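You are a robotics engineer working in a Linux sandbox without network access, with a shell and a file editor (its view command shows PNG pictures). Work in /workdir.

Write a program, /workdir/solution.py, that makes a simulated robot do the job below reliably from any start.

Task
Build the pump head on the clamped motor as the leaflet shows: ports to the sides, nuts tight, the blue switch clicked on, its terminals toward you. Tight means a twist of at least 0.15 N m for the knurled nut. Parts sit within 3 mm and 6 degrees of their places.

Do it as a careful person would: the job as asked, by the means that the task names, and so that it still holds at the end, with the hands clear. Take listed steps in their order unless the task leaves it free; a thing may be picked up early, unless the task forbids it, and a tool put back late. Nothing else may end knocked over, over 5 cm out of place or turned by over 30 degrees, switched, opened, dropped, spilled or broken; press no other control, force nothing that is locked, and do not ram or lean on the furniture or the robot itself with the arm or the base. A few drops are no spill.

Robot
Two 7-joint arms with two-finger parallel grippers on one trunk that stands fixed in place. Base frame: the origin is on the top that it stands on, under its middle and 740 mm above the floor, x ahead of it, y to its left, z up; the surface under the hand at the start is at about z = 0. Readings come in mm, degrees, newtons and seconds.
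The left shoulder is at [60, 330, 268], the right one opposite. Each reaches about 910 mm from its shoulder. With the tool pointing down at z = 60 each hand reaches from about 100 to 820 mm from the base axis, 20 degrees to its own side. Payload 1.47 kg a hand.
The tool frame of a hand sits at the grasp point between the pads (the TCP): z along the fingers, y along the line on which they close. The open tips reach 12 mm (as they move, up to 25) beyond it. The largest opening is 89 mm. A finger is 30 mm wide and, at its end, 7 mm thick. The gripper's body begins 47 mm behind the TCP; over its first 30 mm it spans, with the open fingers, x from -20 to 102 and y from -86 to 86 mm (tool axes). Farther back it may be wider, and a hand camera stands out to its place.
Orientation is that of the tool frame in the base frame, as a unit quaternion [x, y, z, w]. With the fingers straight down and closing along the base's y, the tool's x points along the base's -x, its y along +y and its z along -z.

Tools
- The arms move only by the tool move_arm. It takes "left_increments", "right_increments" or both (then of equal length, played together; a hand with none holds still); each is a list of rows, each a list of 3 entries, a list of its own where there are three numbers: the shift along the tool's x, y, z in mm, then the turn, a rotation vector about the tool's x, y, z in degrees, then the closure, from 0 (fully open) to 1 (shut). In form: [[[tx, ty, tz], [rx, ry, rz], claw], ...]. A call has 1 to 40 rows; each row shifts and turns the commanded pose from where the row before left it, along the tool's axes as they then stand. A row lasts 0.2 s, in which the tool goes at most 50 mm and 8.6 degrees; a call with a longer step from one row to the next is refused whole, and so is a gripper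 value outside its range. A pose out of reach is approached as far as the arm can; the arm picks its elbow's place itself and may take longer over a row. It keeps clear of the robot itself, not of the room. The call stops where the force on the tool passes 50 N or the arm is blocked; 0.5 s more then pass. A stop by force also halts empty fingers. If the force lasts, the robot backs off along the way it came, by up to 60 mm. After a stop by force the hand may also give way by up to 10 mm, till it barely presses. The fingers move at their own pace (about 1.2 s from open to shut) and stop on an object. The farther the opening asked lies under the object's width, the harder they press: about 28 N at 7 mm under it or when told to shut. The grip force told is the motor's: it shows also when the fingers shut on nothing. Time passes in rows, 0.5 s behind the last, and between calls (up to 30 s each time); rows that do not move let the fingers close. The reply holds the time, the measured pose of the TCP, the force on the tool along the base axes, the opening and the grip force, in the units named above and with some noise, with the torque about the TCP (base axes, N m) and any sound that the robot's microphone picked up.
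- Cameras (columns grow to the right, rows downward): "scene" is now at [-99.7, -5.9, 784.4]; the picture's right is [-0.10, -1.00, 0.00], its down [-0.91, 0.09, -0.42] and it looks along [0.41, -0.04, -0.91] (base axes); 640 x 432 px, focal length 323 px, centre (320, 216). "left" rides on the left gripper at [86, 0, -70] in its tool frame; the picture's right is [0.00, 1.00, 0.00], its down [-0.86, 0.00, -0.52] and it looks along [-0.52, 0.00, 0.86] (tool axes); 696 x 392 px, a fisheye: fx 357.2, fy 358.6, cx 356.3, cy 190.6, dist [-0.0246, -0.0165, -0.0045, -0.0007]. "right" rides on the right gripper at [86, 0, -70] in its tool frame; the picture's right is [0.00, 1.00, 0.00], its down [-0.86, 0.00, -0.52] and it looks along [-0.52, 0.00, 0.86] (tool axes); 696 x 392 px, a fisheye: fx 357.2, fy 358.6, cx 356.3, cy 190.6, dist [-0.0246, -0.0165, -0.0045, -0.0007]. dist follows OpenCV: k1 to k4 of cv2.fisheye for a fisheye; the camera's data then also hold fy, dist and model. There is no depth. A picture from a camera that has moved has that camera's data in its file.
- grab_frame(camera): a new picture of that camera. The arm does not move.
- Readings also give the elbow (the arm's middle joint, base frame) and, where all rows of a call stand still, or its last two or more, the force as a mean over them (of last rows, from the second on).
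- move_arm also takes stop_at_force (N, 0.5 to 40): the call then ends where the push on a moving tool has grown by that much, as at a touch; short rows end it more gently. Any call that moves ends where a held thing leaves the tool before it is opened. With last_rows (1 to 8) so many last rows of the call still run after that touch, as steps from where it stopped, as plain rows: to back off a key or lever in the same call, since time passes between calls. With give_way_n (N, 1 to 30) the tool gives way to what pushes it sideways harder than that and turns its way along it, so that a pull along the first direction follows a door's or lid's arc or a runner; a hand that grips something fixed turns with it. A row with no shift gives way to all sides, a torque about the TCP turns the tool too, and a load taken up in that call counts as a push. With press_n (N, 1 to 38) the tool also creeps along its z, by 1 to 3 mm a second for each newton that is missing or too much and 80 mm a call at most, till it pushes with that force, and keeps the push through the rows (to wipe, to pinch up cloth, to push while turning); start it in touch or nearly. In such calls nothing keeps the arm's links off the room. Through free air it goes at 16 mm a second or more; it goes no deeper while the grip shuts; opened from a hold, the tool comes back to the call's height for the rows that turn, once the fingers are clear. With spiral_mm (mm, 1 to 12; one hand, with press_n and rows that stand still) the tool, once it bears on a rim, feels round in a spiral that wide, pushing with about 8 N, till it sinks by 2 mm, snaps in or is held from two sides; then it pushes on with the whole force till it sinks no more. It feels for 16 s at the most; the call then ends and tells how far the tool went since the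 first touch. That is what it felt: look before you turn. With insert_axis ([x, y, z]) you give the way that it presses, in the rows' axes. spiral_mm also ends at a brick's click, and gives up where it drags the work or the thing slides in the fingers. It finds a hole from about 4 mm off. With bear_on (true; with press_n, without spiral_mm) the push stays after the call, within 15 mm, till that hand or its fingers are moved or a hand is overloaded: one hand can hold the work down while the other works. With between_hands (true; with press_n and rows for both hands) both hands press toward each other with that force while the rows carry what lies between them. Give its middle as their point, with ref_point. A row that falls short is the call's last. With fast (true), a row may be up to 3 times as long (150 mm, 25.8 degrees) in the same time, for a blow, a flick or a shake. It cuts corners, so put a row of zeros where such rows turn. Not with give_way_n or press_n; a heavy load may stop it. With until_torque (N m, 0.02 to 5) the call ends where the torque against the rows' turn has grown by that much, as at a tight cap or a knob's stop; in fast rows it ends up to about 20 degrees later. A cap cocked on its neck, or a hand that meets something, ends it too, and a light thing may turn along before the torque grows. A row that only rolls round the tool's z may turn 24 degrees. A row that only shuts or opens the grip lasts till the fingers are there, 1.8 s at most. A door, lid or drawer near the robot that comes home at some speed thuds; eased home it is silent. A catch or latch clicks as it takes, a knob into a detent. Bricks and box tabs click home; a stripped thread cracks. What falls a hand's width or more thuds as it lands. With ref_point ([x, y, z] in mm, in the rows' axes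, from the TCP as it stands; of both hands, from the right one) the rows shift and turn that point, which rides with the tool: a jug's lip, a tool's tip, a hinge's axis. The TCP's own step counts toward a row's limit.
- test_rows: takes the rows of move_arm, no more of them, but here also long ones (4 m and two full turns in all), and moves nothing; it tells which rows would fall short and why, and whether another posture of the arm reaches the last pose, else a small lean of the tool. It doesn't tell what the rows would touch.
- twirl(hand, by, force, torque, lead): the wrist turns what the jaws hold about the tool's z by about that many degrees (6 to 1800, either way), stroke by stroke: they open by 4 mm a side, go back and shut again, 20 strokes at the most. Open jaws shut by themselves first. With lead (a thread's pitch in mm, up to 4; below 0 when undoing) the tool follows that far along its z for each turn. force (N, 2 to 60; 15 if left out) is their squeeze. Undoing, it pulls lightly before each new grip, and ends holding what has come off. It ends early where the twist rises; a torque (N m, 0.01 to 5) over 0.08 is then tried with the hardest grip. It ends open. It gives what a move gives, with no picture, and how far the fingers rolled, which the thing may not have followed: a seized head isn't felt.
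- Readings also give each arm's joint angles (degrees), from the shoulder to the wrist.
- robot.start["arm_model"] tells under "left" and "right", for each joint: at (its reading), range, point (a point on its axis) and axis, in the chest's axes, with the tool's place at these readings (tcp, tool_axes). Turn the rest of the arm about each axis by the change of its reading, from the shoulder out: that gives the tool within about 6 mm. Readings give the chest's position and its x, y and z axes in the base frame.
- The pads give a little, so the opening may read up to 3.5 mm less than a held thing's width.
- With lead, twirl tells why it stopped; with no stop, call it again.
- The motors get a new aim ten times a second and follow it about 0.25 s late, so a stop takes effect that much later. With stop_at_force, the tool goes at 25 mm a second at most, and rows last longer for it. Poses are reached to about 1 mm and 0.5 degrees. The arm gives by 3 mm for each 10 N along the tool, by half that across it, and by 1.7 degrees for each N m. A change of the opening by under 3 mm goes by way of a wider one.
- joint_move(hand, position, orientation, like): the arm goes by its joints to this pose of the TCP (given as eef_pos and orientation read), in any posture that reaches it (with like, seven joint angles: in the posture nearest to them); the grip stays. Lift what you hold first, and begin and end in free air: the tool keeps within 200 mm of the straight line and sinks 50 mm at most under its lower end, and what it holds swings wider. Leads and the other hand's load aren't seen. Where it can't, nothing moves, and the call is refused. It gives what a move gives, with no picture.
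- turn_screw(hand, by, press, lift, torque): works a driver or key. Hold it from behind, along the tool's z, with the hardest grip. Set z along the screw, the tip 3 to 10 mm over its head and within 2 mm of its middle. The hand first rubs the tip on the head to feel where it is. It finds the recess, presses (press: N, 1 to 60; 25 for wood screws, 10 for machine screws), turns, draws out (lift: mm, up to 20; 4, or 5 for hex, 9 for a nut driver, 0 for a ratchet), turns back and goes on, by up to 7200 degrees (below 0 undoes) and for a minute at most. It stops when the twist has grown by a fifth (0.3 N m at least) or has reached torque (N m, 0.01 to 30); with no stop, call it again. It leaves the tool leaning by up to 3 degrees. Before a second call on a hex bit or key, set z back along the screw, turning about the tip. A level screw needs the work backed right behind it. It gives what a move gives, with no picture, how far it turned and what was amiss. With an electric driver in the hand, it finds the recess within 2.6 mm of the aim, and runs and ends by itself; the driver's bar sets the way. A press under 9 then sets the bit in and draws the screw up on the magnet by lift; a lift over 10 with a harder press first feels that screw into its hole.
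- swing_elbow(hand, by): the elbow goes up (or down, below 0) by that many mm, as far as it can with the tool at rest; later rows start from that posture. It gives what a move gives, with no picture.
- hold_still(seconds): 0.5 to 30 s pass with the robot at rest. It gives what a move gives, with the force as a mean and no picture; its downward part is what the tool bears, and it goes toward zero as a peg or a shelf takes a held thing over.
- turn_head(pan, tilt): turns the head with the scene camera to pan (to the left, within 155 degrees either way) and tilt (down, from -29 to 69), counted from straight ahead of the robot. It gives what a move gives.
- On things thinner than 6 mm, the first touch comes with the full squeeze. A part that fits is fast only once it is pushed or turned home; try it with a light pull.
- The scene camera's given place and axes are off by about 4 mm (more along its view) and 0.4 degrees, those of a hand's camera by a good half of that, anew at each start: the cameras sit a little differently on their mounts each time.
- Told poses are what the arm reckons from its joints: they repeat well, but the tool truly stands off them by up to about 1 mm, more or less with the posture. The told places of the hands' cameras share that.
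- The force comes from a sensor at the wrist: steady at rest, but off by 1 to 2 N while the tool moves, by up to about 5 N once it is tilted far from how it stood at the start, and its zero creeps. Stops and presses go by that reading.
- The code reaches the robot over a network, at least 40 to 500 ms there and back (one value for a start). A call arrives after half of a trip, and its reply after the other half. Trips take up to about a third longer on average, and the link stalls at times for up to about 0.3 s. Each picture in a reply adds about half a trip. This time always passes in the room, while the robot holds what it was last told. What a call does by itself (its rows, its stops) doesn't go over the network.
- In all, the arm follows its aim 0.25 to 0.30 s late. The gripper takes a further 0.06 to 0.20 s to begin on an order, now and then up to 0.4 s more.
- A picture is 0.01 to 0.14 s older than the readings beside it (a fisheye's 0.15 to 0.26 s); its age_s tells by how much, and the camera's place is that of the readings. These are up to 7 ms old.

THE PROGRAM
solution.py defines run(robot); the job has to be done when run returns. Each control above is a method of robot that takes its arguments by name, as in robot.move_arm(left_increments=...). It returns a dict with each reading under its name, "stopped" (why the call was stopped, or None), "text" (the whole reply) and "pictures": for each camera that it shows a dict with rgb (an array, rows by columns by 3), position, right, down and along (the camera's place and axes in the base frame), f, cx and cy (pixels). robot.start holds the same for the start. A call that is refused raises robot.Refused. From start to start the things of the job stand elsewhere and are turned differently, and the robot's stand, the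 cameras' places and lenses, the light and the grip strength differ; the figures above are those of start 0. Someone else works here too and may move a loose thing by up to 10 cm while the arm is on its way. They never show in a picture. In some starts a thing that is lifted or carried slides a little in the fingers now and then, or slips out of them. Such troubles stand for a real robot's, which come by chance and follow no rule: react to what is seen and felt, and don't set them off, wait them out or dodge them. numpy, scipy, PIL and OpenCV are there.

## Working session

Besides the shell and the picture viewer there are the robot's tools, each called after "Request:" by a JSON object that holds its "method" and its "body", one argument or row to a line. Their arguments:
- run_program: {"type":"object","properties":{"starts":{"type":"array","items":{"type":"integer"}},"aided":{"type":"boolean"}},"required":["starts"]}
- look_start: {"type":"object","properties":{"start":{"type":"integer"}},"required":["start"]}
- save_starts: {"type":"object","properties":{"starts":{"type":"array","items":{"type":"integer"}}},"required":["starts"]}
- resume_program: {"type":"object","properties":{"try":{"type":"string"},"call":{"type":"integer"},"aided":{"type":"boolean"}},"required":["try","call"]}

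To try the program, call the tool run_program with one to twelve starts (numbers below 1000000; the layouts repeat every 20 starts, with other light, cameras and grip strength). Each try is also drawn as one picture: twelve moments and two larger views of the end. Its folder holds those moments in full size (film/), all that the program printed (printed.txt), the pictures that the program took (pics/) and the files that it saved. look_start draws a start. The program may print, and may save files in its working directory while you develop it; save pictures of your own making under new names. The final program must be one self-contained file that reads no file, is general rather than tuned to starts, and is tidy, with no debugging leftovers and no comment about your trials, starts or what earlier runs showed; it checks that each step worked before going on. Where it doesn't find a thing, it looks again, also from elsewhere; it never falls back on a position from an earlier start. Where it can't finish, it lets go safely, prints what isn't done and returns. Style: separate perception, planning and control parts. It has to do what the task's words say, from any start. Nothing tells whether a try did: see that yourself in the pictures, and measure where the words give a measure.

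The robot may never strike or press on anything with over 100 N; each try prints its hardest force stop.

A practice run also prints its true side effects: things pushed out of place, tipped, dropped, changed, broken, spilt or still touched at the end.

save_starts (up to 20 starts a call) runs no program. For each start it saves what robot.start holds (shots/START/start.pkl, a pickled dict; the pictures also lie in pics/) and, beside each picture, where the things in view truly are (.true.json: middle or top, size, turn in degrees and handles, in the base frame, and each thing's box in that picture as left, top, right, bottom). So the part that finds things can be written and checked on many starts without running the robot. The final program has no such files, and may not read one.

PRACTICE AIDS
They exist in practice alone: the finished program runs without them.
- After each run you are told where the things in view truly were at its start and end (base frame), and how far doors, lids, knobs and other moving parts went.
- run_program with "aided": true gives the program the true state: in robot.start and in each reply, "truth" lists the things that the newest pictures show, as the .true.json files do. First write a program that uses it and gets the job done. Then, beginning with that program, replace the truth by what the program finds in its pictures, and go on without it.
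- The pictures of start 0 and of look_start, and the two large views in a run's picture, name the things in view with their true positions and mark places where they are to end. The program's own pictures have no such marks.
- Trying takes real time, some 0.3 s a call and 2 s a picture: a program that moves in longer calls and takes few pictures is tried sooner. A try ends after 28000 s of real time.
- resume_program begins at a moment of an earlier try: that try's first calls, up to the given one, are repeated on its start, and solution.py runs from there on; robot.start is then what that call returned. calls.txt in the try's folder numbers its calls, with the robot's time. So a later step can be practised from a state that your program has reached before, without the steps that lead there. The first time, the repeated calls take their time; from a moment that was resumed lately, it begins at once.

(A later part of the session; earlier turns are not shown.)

```bash
cd /workdir && cat src/c_perception.py src/d_finding.py src/e_bench.py
```

```text
# ======================================================================================================
# Perception
# ======================================================================================================

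WOOD_HUE = np.array([0.23, -0.39])
PLAINEST_FIRST = (DIAPHRAGM, SWITCH, VALVE, PLATE, COVER, HOUSING, CAM, NUT)
FLAT = np.array([5, 5, 0, 0, 0, 10])
FREE = np.array([5, 5, 1, 2, 2, 10])
STACK_PLAY = np.array([2, 2, 1, 0, 0, 1])
MOUNT_PLAY = np.array([2.5, 2.5, 2.5, 0.3, 0.3, 0.3])


def sample(image, pixels):
    """The image's values at an array of (column, row); zero outside."""
    where = pixels.reshape(-1, pixels.shape[-2], 2).astype(np.float32)
    return cv2.remap(image, where, None, cv2.INTER_LINEAR).reshape(*pixels.shape[:-1], *image.shape[2:])


class Mount:
    """How a camera truly sits, as against its told pose."""

    def __init__(self):
        self.error = np.eye(4)


class View:
    """One picture with its camera. blinds: things that ride along and hide some of it."""

    def __init__(self, picture, mount, blinds=()):
        self.rgb, self.mount, self.blinds = picture["rgb"], mount, list(blinds)
        self.told = shift(*picture["position"])
        axes = np.column_stack([picture["right"], picture["down"], picture["along"]])
        self.told[:3, :3] = Rotation.from_matrix(axes).as_matrix()
        self.focal = np.array([picture["f"], picture.get("fy", picture["f"])])
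        self.centre = np.array([picture["cx"], picture["cy"]])
        self.fisheye = picture.get("dist")

    @property
    def pose(self):
        return self.told @ self.mount.error

    @property
    def tool(self):
        """The pose of the hand that bears the camera."""
        return self.told @ inv(CAMERA_IN_TOOL)

    @property
    def eye(self):
        return origin(self.pose)

    def project(self, points):
        local = (points - self.eye) @ self.pose[:3, :3]
        if self.fisheye is None:
            return local[..., :2] / np.maximum(local[..., 2:], 1) * self.focal + self.centre
        aside = norm(local[..., :2], axis=-1) + 1e-9
        angle = np.minimum(np.arctan2(aside, local[..., 2]), 1.3)
        bent = angle * np.polyval([*self.fisheye[::-1], 1], angle ** 2)
        return local[..., :2] * (bent / aside)[..., None] * self.focal + self.centre

    def gains(self, points):
        """For each of the base's axes, how far the points' pixels move for a millimetre along it."""
        return self.project(points + 0.5 * np.eye(3)[:, None]) - self.project(points - 0.5 * np.eye(3)[:, None])

    def frames(self, points):
        pixels = self.project(points)
        inside = ((pixels > 3) & (pixels < np.array(self.rgb.shape[1::-1]) - 4)).all(-1)
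        return inside & (norm(pixels - self.centre, axis=-1) < 345)

    def shows(self, points, things):
        """Which of the points are in the picture and not hidden by the things."""
        seen, eye = self.frames(points), self.eye
        ways = normalised(points - eye)
        for thing in [*things, *self.blinds]:
            offset = thing.middle - eye
            near = seen & (offset @ offset - (ways @ offset) ** 2 < thing.shape.radius ** 2)
            if near.any():
                seen[near] = thing.first_hit(eye, points[near]) == AIR
        return seen

    @cached_property
    def smooth(self):
        return cv2.GaussianBlur(self.rgb.astype(np.float32), (0, 0), 0.7)

    @cached_property
    def slopes(self):
        return [cv2.Scharr(self.smooth, cv2.CV_32F, *order, scale=1 / 32) for order in ((1, 0), (0, 1))]

    @cached_property
    def grain(self):
        """The slope that noise and the wood's figure make."""
        return float(np.median(np.sqrt(sum((slope ** 2).sum(-1) for slope in self.slopes)))) + 0.2

    @cached_property
    def edge_field(self):
        """Per pixel the doubled direction of the slope, of length 1 on a clear edge and 0 on plain ground."""
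        x, y = self.slopes
        xx, yy, xy = (x * x).sum(-1), (y * y).sum(-1), (x * y).sum(-1)
        return np.dstack([xx - yy, 2 * xy]) / (xx + yy + (3.5 * self.grain) ** 2)[..., None]

    @cached_property
    def tones(self):
        """Per pixel the logarithms of red over green, blue over green and brightness, with the table as the gauge."""
        red, green, blue = np.log(self.smooth + 6).transpose(2, 0, 1)
        tones = np.dstack([red - green, blue - green, np.log(self.smooth.max(-1) + 6)])
        warmth = red - blue
        low, high = np.percentile(warmth, [65, 92])
        wood = np.median(tones[(warmth >= low) & (warmth <= high)], axis=0)
        return (tones - wood + [*WOOD_HUE, 0]).astype(np.float32)


def outline(view, thing, others=()):
    """The thing's edge points that the view shows, with the edges' normals in the picture."""
    points, tangents, outward, side = thing.shape.edges
    sight = normalised(transform(inv(thing.pose), view.eye) - points)
    facing = (sight * outward).sum(1)
    keep = np.where(side, abs(facing) < 0.07 * norm(np.cross(sight, tangents), axis=1), facing > -0.7)
    keep[keep] = view.shows(transform(thing.pose, points[keep] + 0.3 * outward[keep]), [thing, *others])
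    points, ahead = (transform(thing.pose, points[keep] + d * tangents[keep]) for d in (0, 0.1))
    along = normalised(view.project(ahead) - view.project(points))
    return points, along[:, ::-1] * [1, -1]


def nearest_edges(view, pixels, normals, reach):
    """For each pixel the offset along its normal to the nearest clear edge, and how clear that is (0 to 1)."""
    steps = span(reach + 0.5, 0.5)
    lines = pixels[:, None] + steps[:, None] * normals[:, None]
    x, y = (sample(slope, lines) for slope in view.slopes)
    nx, ny = normals.T[..., None, None]
    athwart, along = norm(x * nx + y * ny, axis=-1), norm(x * ny - y * nx, axis=-1)
    before, here, after = athwart[:, :-2], athwart[:, 1:-1], athwart[:, 2:]
    clear = here ** 2 / (here ** 2 + (2.5 * view.grain) ** 2)
    clear *= (here > before) & (here >= after) & (here > 1.5 * along[:, 1:-1])
    best = np.arange(len(pixels)), (clear * np.exp(-(steps[1:-1] / reach) ** 2)).argmax(1)
    offsets = steps[1:-1][best[1]]
    for _ in range(2):
        beside = pixels[:, None] + (offsets[:, None] + [-1, 0, 1])[..., None] * normals[:, None]
        x, y = (sample(slope, beside) for slope in view.slopes)
        a, b, c = norm(x * nx + y * ny, axis=-1).T
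        offsets = offsets + np.clip((c - a) / np.maximum(2 * (2 * b - a - c), 1e-6), -0.4, 0.4)
    return offsets, clear[best]


def edge_equations(view, thing, others, reach):
    """Weighted linear equations in a small move of the thing and in one of the camera on its mount."""
    points, normals = outline(view, thing, others)
    if not len(points):
        return np.zeros((0, 12)), np.zeros(0)
    pixels = view.project(points)
    offsets, clear = nearest_edges(view, pixels, normals, reach)
    gain = (view.gains(points) * normals).sum(-1).T
    axes = view.pose[:3, :3]
    rows = np.hstack([gain, np.radians(np.cross(points - thing.middle, gain)),
                      -gain @ axes, -np.radians(np.cross(points - view.eye, gain)) @ axes])
    weights = clear / np.sqrt(1 + (3 * offsets / reach) ** 2)
    return rows * weights[:, None], offsets * weights


def refine(views, thing, others=(), play=FLAT, reaches=(3, 2, 2, 1.5), calibrate=False):
    """The thing moved onto the edges in the views. play: how far it may be off along and about each axis.

    With calibrate, the mount that the views share is corrected as well.
    """
    play = np.r_[play, MOUNT_PLAY * calibrate]
    total = np.zeros(12)
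    for reach in reaches:
        rows, offsets = map(np.concatenate, zip(*(edge_equations(view, thing, others, reach) for view in views)))
        rows = rows * play
        step = np.linalg.solve(rows.T @ rows + np.eye(12), rows.T @ offsets - total)
        total += step
        step = step * play
        thing = thing.moved(about(thing.middle, shift(*step[:3]) @ turn(*step[3:6])))
        views[0].mount.error = views[0].mount.error @ shift(*step[6:9]) @ turn(*step[9:])
    return thing


def edge_support(views, thing, others=()):
    """The share of the thing's edge points in sight that the pictures bear out, and their number."""
    found, count = 0.0, 6
    for view in views:
        points, normals = outline(view, thing, others)
        if len(points):
            offsets, clear = nearest_edges(view, view.project(points), normals, 2)
            found += (clear * np.exp(-(offsets / 1.3) ** 2)).sum()
            count += len(points)
    return found / count, count


def sweep(views, thing, others, reach, step, turns):
    """Slides and turns the thing about on its level; gives it where most of its edges meet edges in the views."""
    slides = grid(span(reach, step), span(reach, step), [0])
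    best = -np.inf, thing
    for angle in turns:
        turned = thing.moved(about(thing.middle, turn(z=angle)))
        score, count = np.zeros(len(slides)), 6
        for view in views:
            points, normals = outline(view, turned, others)
            if len(points):
                x, y = normals.T
                field = sample(view.edge_field, view.project(points) + np.tensordot(slides, view.gains(points), 1))
                score += field[..., 0] @ (x * x - y * y) + field[..., 1] @ (2 * x * y)
                count += len(points)
        if score.max() / count > best[0]:
            best = score.max() / count, turned.moved(shift(*slides[score.argmax()]))
    return best[1]


def likeness(tones, colour):
    """How well the tones agree with the colour, from 0 to 1."""
    red, blue, light = np.moveaxis(tones, -1, 0)
    if colour in (RED, MAROON):
        return ramp(red, 0.42, 0.6)
    if colour == GREEN:
        return ramp(red, 0.1, -0.1) * ramp(red + blue, -0.22, -0.4)
    if colour == BLUE:
        return ramp(blue - red, 0.15, 0.35) * ramp(blue, 0, 0.15)
    if colour == BRASS:
        return np.maximum(ramp(blue, -0.42, -0.52), ramp(light, 0.15, 0.35) * ramp(blue, -0.25, -0.35)) * ramp(
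            abs(red - 0.28), 0.25, 0.15)
    grey = ramp(blue, -0.34, -0.24) * ramp(blue, 0.2, 0.1) * ramp(red, 0.24, 0.16)
    if colour == PALE:
        return ramp(blue, -0.5, -0.35) * ramp(blue, 0.1, 0) * ramp(red, 0.19, 0.13) * ramp(light, -0.5, -0.1)
    if colour == BLACK:
        return np.maximum(grey * ramp(light, 0, -0.5), ramp(light, -0.7, -1.1))
    return grey


def colour_support(views, thing, others):
    """How well the thing's colours are borne out, less what of its main colour lies just outside of it."""
    radius, expected, tones = thing.shape.radius, [], []
    for view in views:
        ahead = normalised(thing.middle - view.eye)
        sideways = normalised(np.cross(ahead, view.pose[:3, 1]))
        offsets = grid(*[span(1.15 * radius, radius / 11)] * 2)
        points = thing.middle + offsets[norm(offsets, axis=1) < 1.2 * radius] @ [sideways, np.cross(ahead, sideways)]
        points = points[view.shows(points - radius * normalised(points - view.eye), others)]
        if len(points):
            expected.append(thing.first_hit(view.eye, points + radius * normalised(points - view.eye)))
            tones.append(sample(view.tones, view.project(points)))
    if not expected or not np.concatenate(expected).any():
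        return 0.0
    expected, tones = np.concatenate(expected), np.concatenate(tones)
    colours, counts = np.unique(expected[expected != AIR], return_counts=True)
    inside = np.average([likeness(tones[expected == colour], colour).mean() for colour in colours], weights=counts ** 0.5)
    outside = likeness(tones[expected == AIR], colours[counts.argmax()]).sum() / max(1, (expected == AIR).sum())
    return inside - 0.7 * outside


@dataclass(eq=False)
class Sighting:
    thing: Thing
    edges: float
    edge_count: int
    colours: float

    @property
    def score(self):
        return self.edges + 0.4 * self.colours

    @property
    def likely(self):
        return self.edges > 0.3 and self.colours > 0.2 and self.score > 0.52

    @property
    def sure(self):
        return self.likely and self.score > 0.74


def judge(views, thing, others):
    return Sighting(thing, *edge_support(views, thing, others), colour_support(views, thing, others))


def best_views(views, point, radius, others, count):
    """The views that show the most of the surroundings of a point, and from nearest."""
    points = point + grid(*[span(0.7 * radius, radius)] * 2, [0])
    worth = [view.shows(points, others).mean() ** 2 / norm(view.eye - point) for view in views]
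    return [views[i] for i in np.argsort(worth)[::-1][:count] if worth[i] > 0.4 * max(worth)]


def resting(shape, rest, place):
    """The shape with its middle over the place and its lowest point at the place's height."""
    thing = Thing(shape, rest)
    return thing.moved(shift(*(place - [*thing.middle[:2], thing.hull[:, 2].min()])))


def likeliest(sightings):
    """Of rival sightings of one part the one that explains the most. Upright is the usual way, which counts a little."""
    most = max((sighting.edge_count for sighting in sightings), default=1)
    return max(sightings, default=None,
               key=lambda s: (s.edges - 0.25) * s.edge_count / most + 0.4 * s.colours + 0.03 * s.thing.upright)


def identify(views, part, place, others, thorough):
    """The likeliest way in which the part lies at about this place, or None. Not thorough, a good one will do."""
    views = best_views(views, place + part.middle, part.radius, others, 2)
    sightings = []
    for rest in part.rests if views else []:
        pixel = norm(views[0].eye - place) / views[0].focal[0]
        period = part.period if abs(rest[2, 2]) > 0.99 else 360
        turns = np.arange(0, period, np.clip(250 / part.radius, 6, 15)) if period else [0]
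        thing = sweep(views, resting(part, rest, place), others, 5 + part.radius / 3, max(1, 1.5 * pixel), turns)
        sighting = judge(views, refine(views, thing, others), others)
        if sighting.likely and all(other.distance(sighting.thing.hull).min() > -4 for other in others):
            sightings.append(sighting)
            if sighting.sure and not thorough:
                break
    return likeliest(sightings)


def follow(view, thing, others):
    """A sighting of a part that is close before the camera, and within some millimetres of where it is thought."""
    turns = span(12, 100 / thing.shape.radius) if thing.shape.period else [0]
    starts = thing, sweep([view], thing, others, 8, 0.7, turns)
    sightings = [judge([view], refine([view], start, others, FREE, reaches=(4, 3, 2, 2, 1.5)), others) for start in starts]
    return max(sightings, key=lambda sighting: sighting.score)


class ColourMap:
    """What the views show on a level patch of the room, to suggest where a part may lie."""
    CELL = 3.0

    def __init__(self, views, centre, reach, others):
        xs, ys = (np.arange(-half, half, self.CELL) for half in reach)
        self.size, self.places = (len(xs), len(ys)), centre + grid(xs, ys, [0])
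        points = self.places + [0, 0, 12]
        self.layers = []
        for view in views:
            sight = points - view.eye
            shown = view.shows(points - 11 * sight / sight[:, 2:], others)
            cells = np.flatnonzero(cv2.erode(shown.reshape(self.size).astype(np.uint8), np.ones((3, 3))))
            tones = sample(view.tones, view.project(points).reshape(*self.size, 2)).reshape(-1, 3)
            self.layers.append((cells, tones[cells], (view.focal[0] / norm(sight[cells], axis=1)) ** 4))

    def suggest(self, shape, colours, count):
        """The places where these colours are most like the shape from above, however it is turned."""
        found, weight = np.zeros(len(self.places)), np.full(len(self.places), 1e-3)
        for cells, tones, sharpness in self.layers:
            found[cells] += sharpness * np.max([likeness(tones, colour) for colour in colours], axis=0)
            weight[cells] += sharpness
        found = (found / weight).reshape(self.size).astype(np.float32)
        radii = np.arange(0, norm(shape.hull[:, :2], axis=1).max() + 12, 1.0)
        steps = self.CELL * span(radii[-1] // self.CELL, 1)
        distances = np.hypot(steps, steps[:, None])
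        inner = cv2.GaussianBlur(np.interp(distances, radii, shape.cover(radii)), (0, 0), 0.8)
        outer = (distances < radii[-1]) * (1 - inner / inner.max()) ** 4
        match = cv2.filter2D(found, -1, inner / inner.sum() - outer / outer.sum())
        peaks = np.flatnonzero((match == cv2.dilate(match, np.ones((len(steps) // 2,) * 2))) & (match > 0.1))
        return self.places[peaks[np.argsort(-match.flat[peaks])[:count]]]


def spot(views, wanted, centre, reach, others):
    """Sightings of the wanted parts (part: number) that lie on the level of the centre, within reach of it."""
    colour_map = ColourMap(views, centre, reach, others)
    sightings = []
    for part in filter(wanted.get, PLAINEST_FIRST):
        for place in colour_map.suggest(part, part.tints, sum(wanted.values()) + 5):
            known = [sighting.thing for sighting in sightings if sighting.sure]
            if sum(thing.shape is part for thing in known) == wanted[part]:
                break
            if all(thing.distance(place + [0, 0, 10]) > 4 for thing in known):
                sightings += filter(None, [identify(views, part, place, others, thorough=False)])
    return sightings


def sort_out(sightings, wanted):
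    """The things of the best sightings: none in another's place, and no more of a part than wanted."""
    kept = []
    for sighting in sorted(sightings, key=lambda s: -s.score - s.thing.shape.radius / 200):
        thing = sighting.thing
        apart = all(min(thing.distance(other.middle), other.distance(thing.middle)) > 4 for other in kept)
        if apart and sum(other.shape is thing.shape for other in kept) < wanted[thing.shape]:
            kept.append(thing)
    return kept


def find_fixture(views, shape, places, reach, others):
    """A large thing that stands on the table near one of the places, about square to the robot; or None."""
    best, least = None, 0.25
    for place in places:
        near = best_views(views, place + shape.middle / 2, shape.radius, others, 4)
        if near:
            thing = sweep(near, Thing(shape, shift(*place)), others, reach, 4, span(18, 500 / shape.radius))
            thing = refine(near, thing, others, reaches=(6, 4, 3, 2))
            support, _ = edge_support(near, thing, others)
            if support > least:
                best, least = thing, support
    return best


def find_motor(views):
    places = ColourMap(views, np.array([330.0, 0, 0]), (330, 480), ROBOT_STAND).suggest(MOTOR, [STEEL], 4)
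    return find_fixture(views, MOTOR, places, 56, ROBOT_STAND)


def find_furnishings(views, motor):
    """The leaflet and the cartons, which are not to be touched. They stand somewhere beyond the motor."""
    others = [motor, *ROBOT_STAND]
    found = [find_fixture(views, LEAFLET, [transform(motor.pose, [210, 0, 0])], 160, others)]
    for shape, side in zip(CARTONS, (1, -1)):
        found.append(find_fixture(views, shape, [transform(motor.pose, [390, 480 * side, 0])], 80, others))
    return found




class Bench:
    """What is known of the table: the motor with what is built on it, the furnishings and the loose parts."""
    TABLE_MIDDLE, TABLE_REACH = np.array([70.0, 0, 0]), (405, 640)

    def __init__(self, motor, furnishings):
        self.stack, self.furnishings = motor, [*furnishings, *ROBOT_STAND]
        self.built, self.loose = [], []

    def things(self, but=None):
        return [thing for thing in (self.stack, *self.furnishings, *self.loose) if thing is not but]

    def lying_about(self, part):
        return [thing for thing in self.loose if thing.shape is part]

    def build_in(self, part, seat):
        self.built.append(Thing(part, seat))
        large_first = sorted(self.built, key=lambda thing: -thing.shape.radius)
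        blocks = [block.placed(thing.pose) for thing in large_first for block in thing.shape.blocks]
        self.stack = Thing(Shape(blocks + MOTOR.blocks, MOTOR.step), self.stack.pose)

    def levels(self):
        """The middle and reach of each level on which a part can lie: the table, the motor's foot and its top."""
        column = grid([23], [0], np.arange(0.5, STUD_TOP))
        deck = column[self.stack.shape.colour_at(column) != AIR][-1, 2] + 0.5
        middles = transform(self.stack.pose, [self.TABLE_MIDDLE, (0, 0, 8), (0, 0, deck)])
        return zip(middles, (self.TABLE_REACH, (50, 65), (36, 36)))

    def search(self, views):
        """Looks in the views for the parts whose place isn't known."""
        wanted = {part: len(part.seats) - sum(thing.shape is part for thing in self.built + self.loose)
                  for part in LEAFLET_ORDER}
        if any(wanted.values()):
            sightings = [s for level in self.levels() for s in spot(views, wanted, *level, self.things())]
            self.loose += sort_out(sightings, wanted)

    def check(self, views, thing, thorough):
        """Looks whether a loose part is still there; gives it as it lies now, or forgets it and gives None."""
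        self.loose.remove(thing)
        sighting = identify(views, thing.shape, thing.foot, self.things(), thorough)
        if sighting:
            self.loose.append(sighting.thing)
        return sighting and sighting.thing

    def check_around(self, views, thing):
        """Checks a part, and its neighbours too. Gives the part as it lies now, or None."""
        for other in list(self.loose):
            close = other is not thing and norm(other.middle - thing.middle) < other.shape.radius + thing.shape.radius + 40
            if close and views[-1].shows(other.hull, self.things(but=other)).mean() > 0.9:
                self.check(views[-1:], other, thorough=False)
        thing = self.check(views, thing, thorough=True)
        self.search(views[-1:])
        return thing

    def seat_in_view(self, view, seat, others):
        """Where a seat is as this view has it, so that the view's own errors cancel."""
        return refine([view], self.stack, others, STACK_PLAY, reaches=(4, 3, 2, 1.5)).pose @ seat

    def is_seated(self, view, part, seat):
        expected = Thing(part, self.seat_in_view(view, seat, [Thing(part, self.stack.pose @ seat)]))
        sighting = follow(view, expected, [self.stack])
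        return sighting.likely and sighting.thing.matches(expected, 2.5, 5)
```

```bash
cd /workdir && cat src/f_planning.py src/g_control.py
```

```text
# ======================================================================================================
# Planning
# ======================================================================================================

DOWN = turn(x=180)
OUTWARD = {"left": 1, "right": -1}
PARK_BEARING = 20
TWIST_LIMIT = 158
TWIRL_TWIST = 100
STAND_OFF = 65
ROUTE_MARGIN = 20


def hand_pose(point, heading, lean=0.0):
    """A tool pose. heading: the way that its camera side faces; lean: how far the fingers point up toward that side."""
    return shift(*point) @ turn(z=heading) @ turn(y=-lean) @ DOWN


def to_polar(side, tool):
    """A tool pose as its arm takes it: radius, bearing, height, twist of the wrist and the two angles of its lean."""
    offset, upward = origin(tool) - ARM_BASES[side], tool @ DOWN
    swing = normalised(np.array([upward[2, 1], -upward[2, 0]])) * tilt(upward)
    heading = bearing((upward @ turn(*-swing))[:, 0])
    return np.array([norm(offset[:2]), bearing(offset), offset[2], wrap(heading - bearing(offset)), *swing])


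def from_polar(side, radius, direction, height, twist=0.0, *swing):
    return shift(*ARM_BASES[side]) @ turn(z=direction) @ shift(radius, 0, height) @ turn(z=twist) @ turn(*swing) @ DOWN


def park_pose(side):
    return from_polar(side, 290, PARK_BEARING * OUTWARD[side], 320)


def other_arm(side):
    """The room that the other arm takes up while it is parked."""
    other = "right" if side == "left" else "left"
    return Thing(PARKED_ARM, shift(*ARM_BASES[other]) @ turn(z=PARK_BEARING * OUTWARD[other]))


def obstacles(bench, side, but=None):
    return [*bench.things(but), other_arm(side)]


def clearance(spheres, things, enough):
    """The least distance between the spheres and the things, told only up to what is enough."""
    for thing in things:
        near = spheres[norm(spheres[:, :3] - thing.middle, axis=1) - spheres[:, 3] < thing.shape.radius + enough]
        enough = (thing.distance(near[:, :3]) - near[:, 3]).min(initial=enough) if len(near) else enough
    return enough


def lowest(spheres):
    return (spheres[:, 2] - spheres[:, 3]).min()


def reach_cost(side, tool):
    """How awkward a pose is for the arm; infinite where it can't take it."""
    _, direction, _, twist, *_ = to_polar(side, tool)
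    radius = norm((transform(tool, [0, 0, -HAND_LENGTH]) - ARM_BASES[side])[:2])
    if abs(twist) > TWIST_LIMIT or abs(direction) > 150 or not 183 < radius < 700:
        return np.inf
    return (max(0, abs(twist) - 110) + max(0, 240 - radius) + max(0, radius - 400) / 4) / 10


def stance_cost(side, tool, gaps, things):
    """How awkward it is to come to this pose along the fingers and to move them between the two gaps there."""
    cost, room = reach_cost(side, tool), 12
    if cost == np.inf or clearance(arm_spheres(side, shift(z=150) @ tool, max(gaps)), [other_arm(side)], 25) < 25:
        return np.inf
    for gap, back in ((max(gaps), 0), (min(gaps), 0), (max(gaps), STAND_OFF / 2), (max(gaps), STAND_OFF)):
        if room > 1:
            room = clearance(arm_spheres(side, tool @ shift(z=-back), gap), things, room)
    return cost + 40 / room if room > 1 else np.inf


def route(side, start, goal, gaps, things, held=None):
    """Tool poses that lead up, in an arc round the arm's base over all things, and down; None without room.

    gaps: the fingers' opening at the start, and from the first pose on.
    """
    def straightened(polar):
        return np.array([np.clip(polar[0], 220, 600), *polar[1:4], 0, 0])

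    def lack(polar):
        spheres = np.vstack([arm_spheres(side, from_polar(side, *polar), gap, held) for gap in set(gaps)])
        return ROUTE_MARGIN - clearance(spheres, things, min(ROUTE_MARGIN, lowest(spheres) - 25))

    first, last = to_polar(side, start), to_polar(side, goal)
    swings_round = abs(first - last)[[1, 3]].max() > 55
    corners = [first, straightened(first), straightened(last), last] if swings_round else [first, last]
    polars, lengths = [first.copy()], [0.0]
    for here, there in zip(corners, corners[1:]):
        radial, round_, _, twist, *swing = there - here
        length = np.hypot(radial, np.radians(round_) * max(here[0], there[0]))
        angle = abs(round_ + twist) + norm(swing)
        count = int(max(length / 20, angle / 4.1)) + 1
        polars += list(np.linspace(here, there, count + 1)[1:])
        lengths += [max(length, angle) / count] * count
    polars, travelled = np.array(polars), np.cumsum(lengths)
    polars[1:-1, 2] = min(first[2], last[2])
    for polar in polars:
        while (missing := lack(polar)) > 0:
            polar[2] += max(missing, 8)
            if polar[2] > 400:
                return None
    polars[:, 2] = (polars[:, 2] - 1.5 * abs(travelled - travelled[:, None])).max(1)
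    arc = [from_polar(side, *polar) for polar in (*polars[:-1:2], polars[-1])]
    if any(clearance(arm_spheres(side, shift(z=up) @ goal, gaps[1]), things, 1) < 0
           for up in np.arange(0, polars[-1, 2] - last[2], 15)):
        return None
    return [arc[0], *arc, arc[-1], goal]


def overview(side, direction, radius, lean):
    """The tool pose that has the camera high over the table, at this bearing (outward) and radius from the arm's base."""
    return from_polar(side, radius, direction * OUTWARD[side], 380, 0, 0, -lean) @ shift(*-origin(CAMERA_IN_TOOL))


def close_up(side, point, twist, lean, distance):
    """The tool pose that has the camera look straight at the point from this distance."""
    target = transform(CAMERA_IN_TOOL, [0, 0, distance])
    return hand_pose(point, bearing(point - ARM_BASES[side]) + twist, lean) @ shift(*-target)


def survey_poses(side):
    near, far = (310, -3), (400, 25)
    return [overview(side, *station)
            for station in ((35, *near), (-15, *near), (-65, *near), (-55, *far), (-10, *far), (35, *far))]


def motor_poses(side, bench):
    top = transform(bench.stack.pose, [0, 0, 104])
    return [close_up(side, top, twist, lean, 215)
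            for twist, lean in ((-140, 0), (-100, 25), (-50, 0), (0, 25), (50, 0), (100, 25), (140, 0))]


def search_poses(bench, place):
    """Pairs of side and tool pose from which the whole table is seen, those that look nearest to the place first."""
    def miss(station):
        camera = station[1] @ CAMERA_IN_TOOL
        return norm(origin(camera) - camera[:3, 2] * camera[2, 3] / camera[2, 2] - place)

    stations = []
    for side in ARM_BASES:
        farther = [overview(side, *station) for station in (
            (85, 310, -3), (80, 400, 25), (-75, 290, 20), (40, 540, 40), (5, 560, 40), (-25, 560, 40))]
        round_motor = [close_up(side, origin(bench.stack.pose) + [0, 0, 40], twist, -5, 300) for twist in (-120, 0, 120)]
        stations += [(side, pose) for pose in survey_poses(side) + farther + round_motor]
    return sorted(stations, key=miss)


@dataclass
class Plan:
    """How a part is taken and where it is let go, as tool poses. It is built in, or only set down another way."""
    side: str
    thing: Thing
    width: float
    pick: np.ndarray
    put: np.ndarray
    builds_in: bool

    @property
    def held(self):
        """The part in the tool's frame."""
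        return self.thing.moved(inv(self.pick))

    def following(self, thing):
        """The same plan for the part as it now lies."""
        return replace(self, thing=thing, pick=thing.turned_like(self.thing).pose @ inv(self.held.pose))

    def resembles(self, other):
        return self.side == other.side and all(
            norm(origin(one) - origin(two)) < 30 and angle_between(one, two) < 25
            for one, two in ((self.pick, other.pick), (self.put, other.put)))


def pick_gaps(width):
    return width, min(width + 14, WIDEST)


def put_gaps(width):
    return width, width + 6


def mountings(bench, thing, seat, but):
    """The plans that take an upright part straight to its seat, the best first."""
    part, plans = thing.shape, []
    goal = shift(z=part.loose_at) @ bench.stack.pose @ seat
    for side, pinch, aside, flip in product(ARM_BASES, part.pinches, part.asides, (0, 180) if part.period else (0,)):
        things = obstacles(bench, side, but)
        height = part.tip + tip_reach(pinch.width) - pinch.pose[2, 3]
        grips = [symmetry @ pinch.pose @ shift(aside, 0, height) @ turn(z=flip) @ DOWN for symmetry in part.symmetries]
        picks, puts = ([(cost, to_polar(side, pose @ grip)[3], pose @ grip) for grip in grips
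                        if (cost := stance_cost(side, pose @ grip, gaps(pinch.width), things)) < np.inf]
                       for pose, gaps in ((thing.pose, pick_gaps), (goal, put_gaps)))
        if picks and not fits_between_fingers(side, picks[0][2], pinch.width, thing):
            continue
        for (pick_cost, pick_twist, pick), (put_cost, put_twist, put) in product(picks, puts):
            cost = pick_cost + put_cost + abs(aside) / 2 + abs(pick_twist - put_twist) / 60
            cost += abs(put_twist - TWIRL_TWIST) / 5 if part is NUT else 0
            plans.append((cost, Plan(side, thing, pinch.width, pick, put, builds_in=True)))
    return [plan for _, plan in sorted(plans, key=lambda pair: pair[0])]


def fits_between_fingers(side, tool, width, thing):
    return clearance(arm_spheres(side, tool, width + 3), [thing], 1) > 0


def steps_from_upright(thing):
    """How much turning a part still needs, in degrees; more where it can't be taken by a pinch that would right it."""
    level = any(abs((thing.pose @ symmetry @ pinch.pose)[2, 1]) < 0.6
                for symmetry, pinch in product(thing.shape.symmetries, thing.shape.pinches))
    return tilt(thing.pose) + (0 if level else 60)


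def leaning_grips(thing):
    """Rows of (cost, width, pick pose, change of lean) by which a part can be taken and tipped, the best first."""
    part, rows = thing.shape, []
    places = grid(span(16, 4), np.arange(-4, 17, 1))
    for pinch, symmetry, flip in product(part.pinches + part.handles, part.symmetries if part.period else [shift()], (90, -90)):
        frame = thing.pose @ symmetry @ pinch.pose
        if abs(frame[2, 1]) > 0.2:
            continue
        heading = bearing(frame[:, 1]) + flip
        top = (turn(z=-heading) @ thing.pose)[:3, 2]
        patch = transform(frame, grid(span(pinch.patch[0], 2), [0], span(pinch.patch[1], 1)))
        righting = round(bearing(top[[2, 0]])) if abs(top[1]) < 0.3 else 0
        for change, lean in product({righting, 0, 90, -90, 110, -110}, range(-35, 66, 5)):
            if not -50 <= lean + change <= 65:
                continue
            pick, put = (hand_pose(origin(frame), heading, angle) for angle in (lean, lean + change))
            tipped = thing.moved(put @ inv(pick))
            if change and steps_from_upright(tipped) > steps_from_upright(thing) - 10:
                continue
            offsets = np.column_stack([places[:, 0], 0 * places[:, 0], places[:, 1] - tip_reach(pinch.width)])
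            on_pad = transform(inv(pick), patch) - offsets[:, None]
            cover = ((abs(on_pad[..., 0]) < 14) & (on_pad[..., 2] < tip_reach(pinch.width) - 1)).mean(1)
            hand = hand_spheres(pinch.width)
            pick_room, put_room = ((transform(pose, hand[:, :3])[:, 2] - hand[:, 3]).min() + offsets @ pose[2, :3] - lying.foot[2]
                                   for pose, lying in ((pick, thing), (put, tipped)))
            fall = np.maximum(0, 2 - put_room)
            costs = (steps_from_upright(tipped) + 40 * (1 - cover) + 3 * fall + abs(places[:, 0]) / 4 - np.minimum(pick_room, 4)
                     + (abs(lean) + abs(lean + change)) / 10 + 10 * any(pinch is handle for handle in part.handles))
            costs[(pick_room < 1.5) | (cover < 0.3) | (fall > 9)] = np.inf
            for aside in np.unique(places[:, 0]):
                best = np.where(places[:, 0] == aside, costs, np.inf)
                if best.min() < np.inf:
                    rows.append((best.min(), pinch.width, pick @ shift(*offsets[best.argmin()]), change))
    return sorted(rows, key=lambda row: row[0])


def free_spots(bench, side, thing):
    """Places on the table that are easy to reach and have room round them, the best first."""
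    spots = np.array([origin(from_polar(side, radius, direction * OUTWARD[side], 0))
                      for radius, direction in product(range(280, 481, 50), range(-50, 51, 10))])
    to_edge = (bench.TABLE_REACH - abs(transform(inv(bench.stack.pose), spots) - bench.TABLE_MIDDLE)[:, :2]).min(1)
    low, high = (np.min([other.distance(spots + [0, 0, height]) for other in bench.things(but=thing)], axis=0)
                 for height in (10, 150))
    worth = 3 * np.minimum(low, 110) + 2 * np.minimum(high, 160) + np.minimum(to_edge, 200) - norm(spots - thing.foot, axis=1) / 2
    return [spots[i] for i in np.argsort(-worth) if low[i] > thing.shape.radius + 25 and to_edge[i] > 90]


def setting_down(side, held, width, spot, twist, lean):
    """The tool pose that has the held part over the spot, as low as the part and the fingers allow."""
    tool = hand_pose(spot, bearing(spot - ARM_BASES[side]) + twist, lean)
    tool = shift(*(spot - held.moved(tool).foot)) @ tool
    return shift(z=max(0, 2 - lowest(arm_spheres(side, tool, width)))) @ tool


def regrasps(bench, thing, seat):
    """The plans that set a part down on the table, nearer to upright or where it is easier to take; the best first."""
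    def can_take(side, width, pick):
        return (stance_cost(side, pick, pick_gaps(width), obstacles(bench, side, thing)) < 30
                and fits_between_fingers(side, pick, width, thing))

    spots = {side: free_spots(bench, side, thing) for side in ARM_BASES}
    sides = sorted(ARM_BASES, key=lambda side: norm(thing.middle - ARM_BASES[side]))
    takes = ((side, width, pick, change) for (_, width, pick, change), side in product(leaning_grips(thing), sides)
             if can_take(side, width, pick))
    for side, width, pick, change in islice(takes, 60):
        things, held = obstacles(bench, side, thing), thing.moved(inv(pick))
        *_, pick_twist, _, swing = to_polar(side, pick)
        puts = (setting_down(side, held, width, spot, twist, change - swing)
                for spot in spots[side] for twist in np.copysign(80, [pick_twist, -pick_twist]))
        for put in islice((put for put in puts if stance_cost(side, put, pick_gaps(width), things) < 12), 4):
            if not held.moved(put).upright or mountings(bench, held.moved(put), seat, but=thing):
                yield Plan(side, thing, width, pick, put, builds_in=False)
                break


def plans_for(bench, things, seat):
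    """All plans that bring one of these like parts on toward the seat, the best first."""
    for thing in things:
        if thing.upright:
            yield from mountings(bench, thing, seat, but=thing)
    for thing in things:
        yield from regrasps(bench, thing, seat)


# ======================================================================================================
# Control
# ======================================================================================================

class Mishap(Exception):
    """A step has gone wrong and may be tried again."""


def increments(start, path, closure, stride, sweep_angle):
    """The rows that lead from the start through the poses, none longer than the stride and the angle."""
    rows = []
    for here, there in zip([start, *path], path):
        step = inv(here) @ there
        way, angles = origin(step), rotation_vector(step)
        count = int(max(norm(way) / stride, norm(angles) / sweep_angle)) + 1
        rows += [[transform(turn(*-angles * k / count), way / count).tolist(), (angles / count).tolist(), closure]
                 for k in range(count)]
    return rows


class Arm:
    """One arm with its hand and camera. aim: the pose last commanded."""

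    def __init__(self, robot, side):
        self.robot, self.side, self.mount = robot, side, Mount()
        self.reading, self.parked = robot.start, False
        self.aim, self.closure = self.pose, 0.0

    @property
    def pose(self):
        angles = Rotation.from_quat(self.reading[f"{self.side}_orientation"]).as_rotvec(degrees=True)
        return shift(*self.reading[f"{self.side}_eef_pos"]) @ turn(*angles)

    @property
    def gap(self):
        return round(self.reading[f"{self.side}_finger_gap"])

    @property
    def holds(self):
        return self.closure == 1 and self.gap > 4

    def _play(self, path, stride=45, **options):
        """Moves through the poses; gives why the arm stopped early, if it did."""
        rows = increments(self.aim, path, self.closure, stride, 8.4)
        self.parked = False
        for first in range(0, len(rows), 40):
            self.reading = self.robot.move_arm(**{f"{self.side}_increments": rows[first:first + 40]}, **options)
            if self.reading["stopped"] or "out of reach" in self.reading["text"]:
                self.aim = self.pose
                return self.reading["stopped"] or "a pose was out of reach"
        self.aim = path[-1]
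        return None

    def move(self, *path, stride=45):
        if stop := self._play(path, stride):
            raise Mishap(stop)

    def can_follow(self, path):
        marks = [*path[:-1:len(path) // 24 + 1], path[-1]]
        rows = increments(self.aim, marks, self.closure, 1000, 180)
        try:
            return "every row is in reach" in self.robot.test_rows(**{f"{self.side}_increments": rows})["text"]
        except self.robot.Refused:
            return False

    def settle(self, pose):
        """Moves to a pose close by, and makes up for what the joints leave over."""
        self.move(pose, pose, stride=15)
        if norm(origin(self.pose) - origin(pose)) > 0.5 or angle_between(self.pose, pose) > 0.4:
            self.move(*[pose @ inv(self.pose) @ self.aim] * 2)

    def feel(self, way, force=5):
        """Goes slowly by this vector, or till the push has grown by the force. Gives how far it fell short."""
        start, direction, before = self.aim, normalised(np.array(way, float)), self.pose
        stop = self._play([shift(*way) @ start], stride=max(3, norm(way) / 39), stop_at_force=force)
        if not stop:
            return 0.0
        if "as much as was asked" not in stop:
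            raise Mishap(stop)
        gone = (origin(self.pose) - origin(before)) @ direction
        self.aim = shift(*gone * direction) @ start
        return max(norm(way) - gone, 0.01)

    def feel_round(self, force, width):
        """Presses what is held on a rim and circles till it sinks in."""
        self._play([self.aim] * 10, press_n=force, spiral_mm=width)
        self.aim = self.pose
        if not self.holds:
            raise Mishap("the part left the fingers")

    def open(self, gap):
        self.closure = float(np.clip(1 - gap / WIDEST, 0, 1))
        self.move(self.aim)

    def shut(self):
        self.open(0)

    def twirl(self, torque, lead):
        """Screws what is between the fingers on for a while. Gives whether the torque was reached."""
        self.reading = self.robot.twirl(hand=self.side, by=1800, force=15, torque=torque, lead=lead)
        self.aim, self.closure = self.pose, 1 - self.gap / WIDEST
        return "torque asked for" in (self.reading["stopped"] or "")

    def look(self):
        self.move(self.aim)
        view = View(self.robot.grab_frame(camera=self.side)["pictures"][self.side], self.mount)
        view.blinds.append(Thing(finger_shape(self.gap), view.tool))
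        return view

    def park(self):
        """Goes by the joints to the resting pose, which also sets the elbow and the wrist straight."""
        pose = park_pose(self.side)
        self.reading = self.robot.joint_move(
            hand=self.side, position=origin(pose).tolist(), like=[-PARK_BEARING, -30, 0, 125, 0, 85, 0],
            orientation=Rotation.from_matrix(pose[:3, :3]).as_quat().tolist())
        self.aim, self.parked = self.pose, True
```

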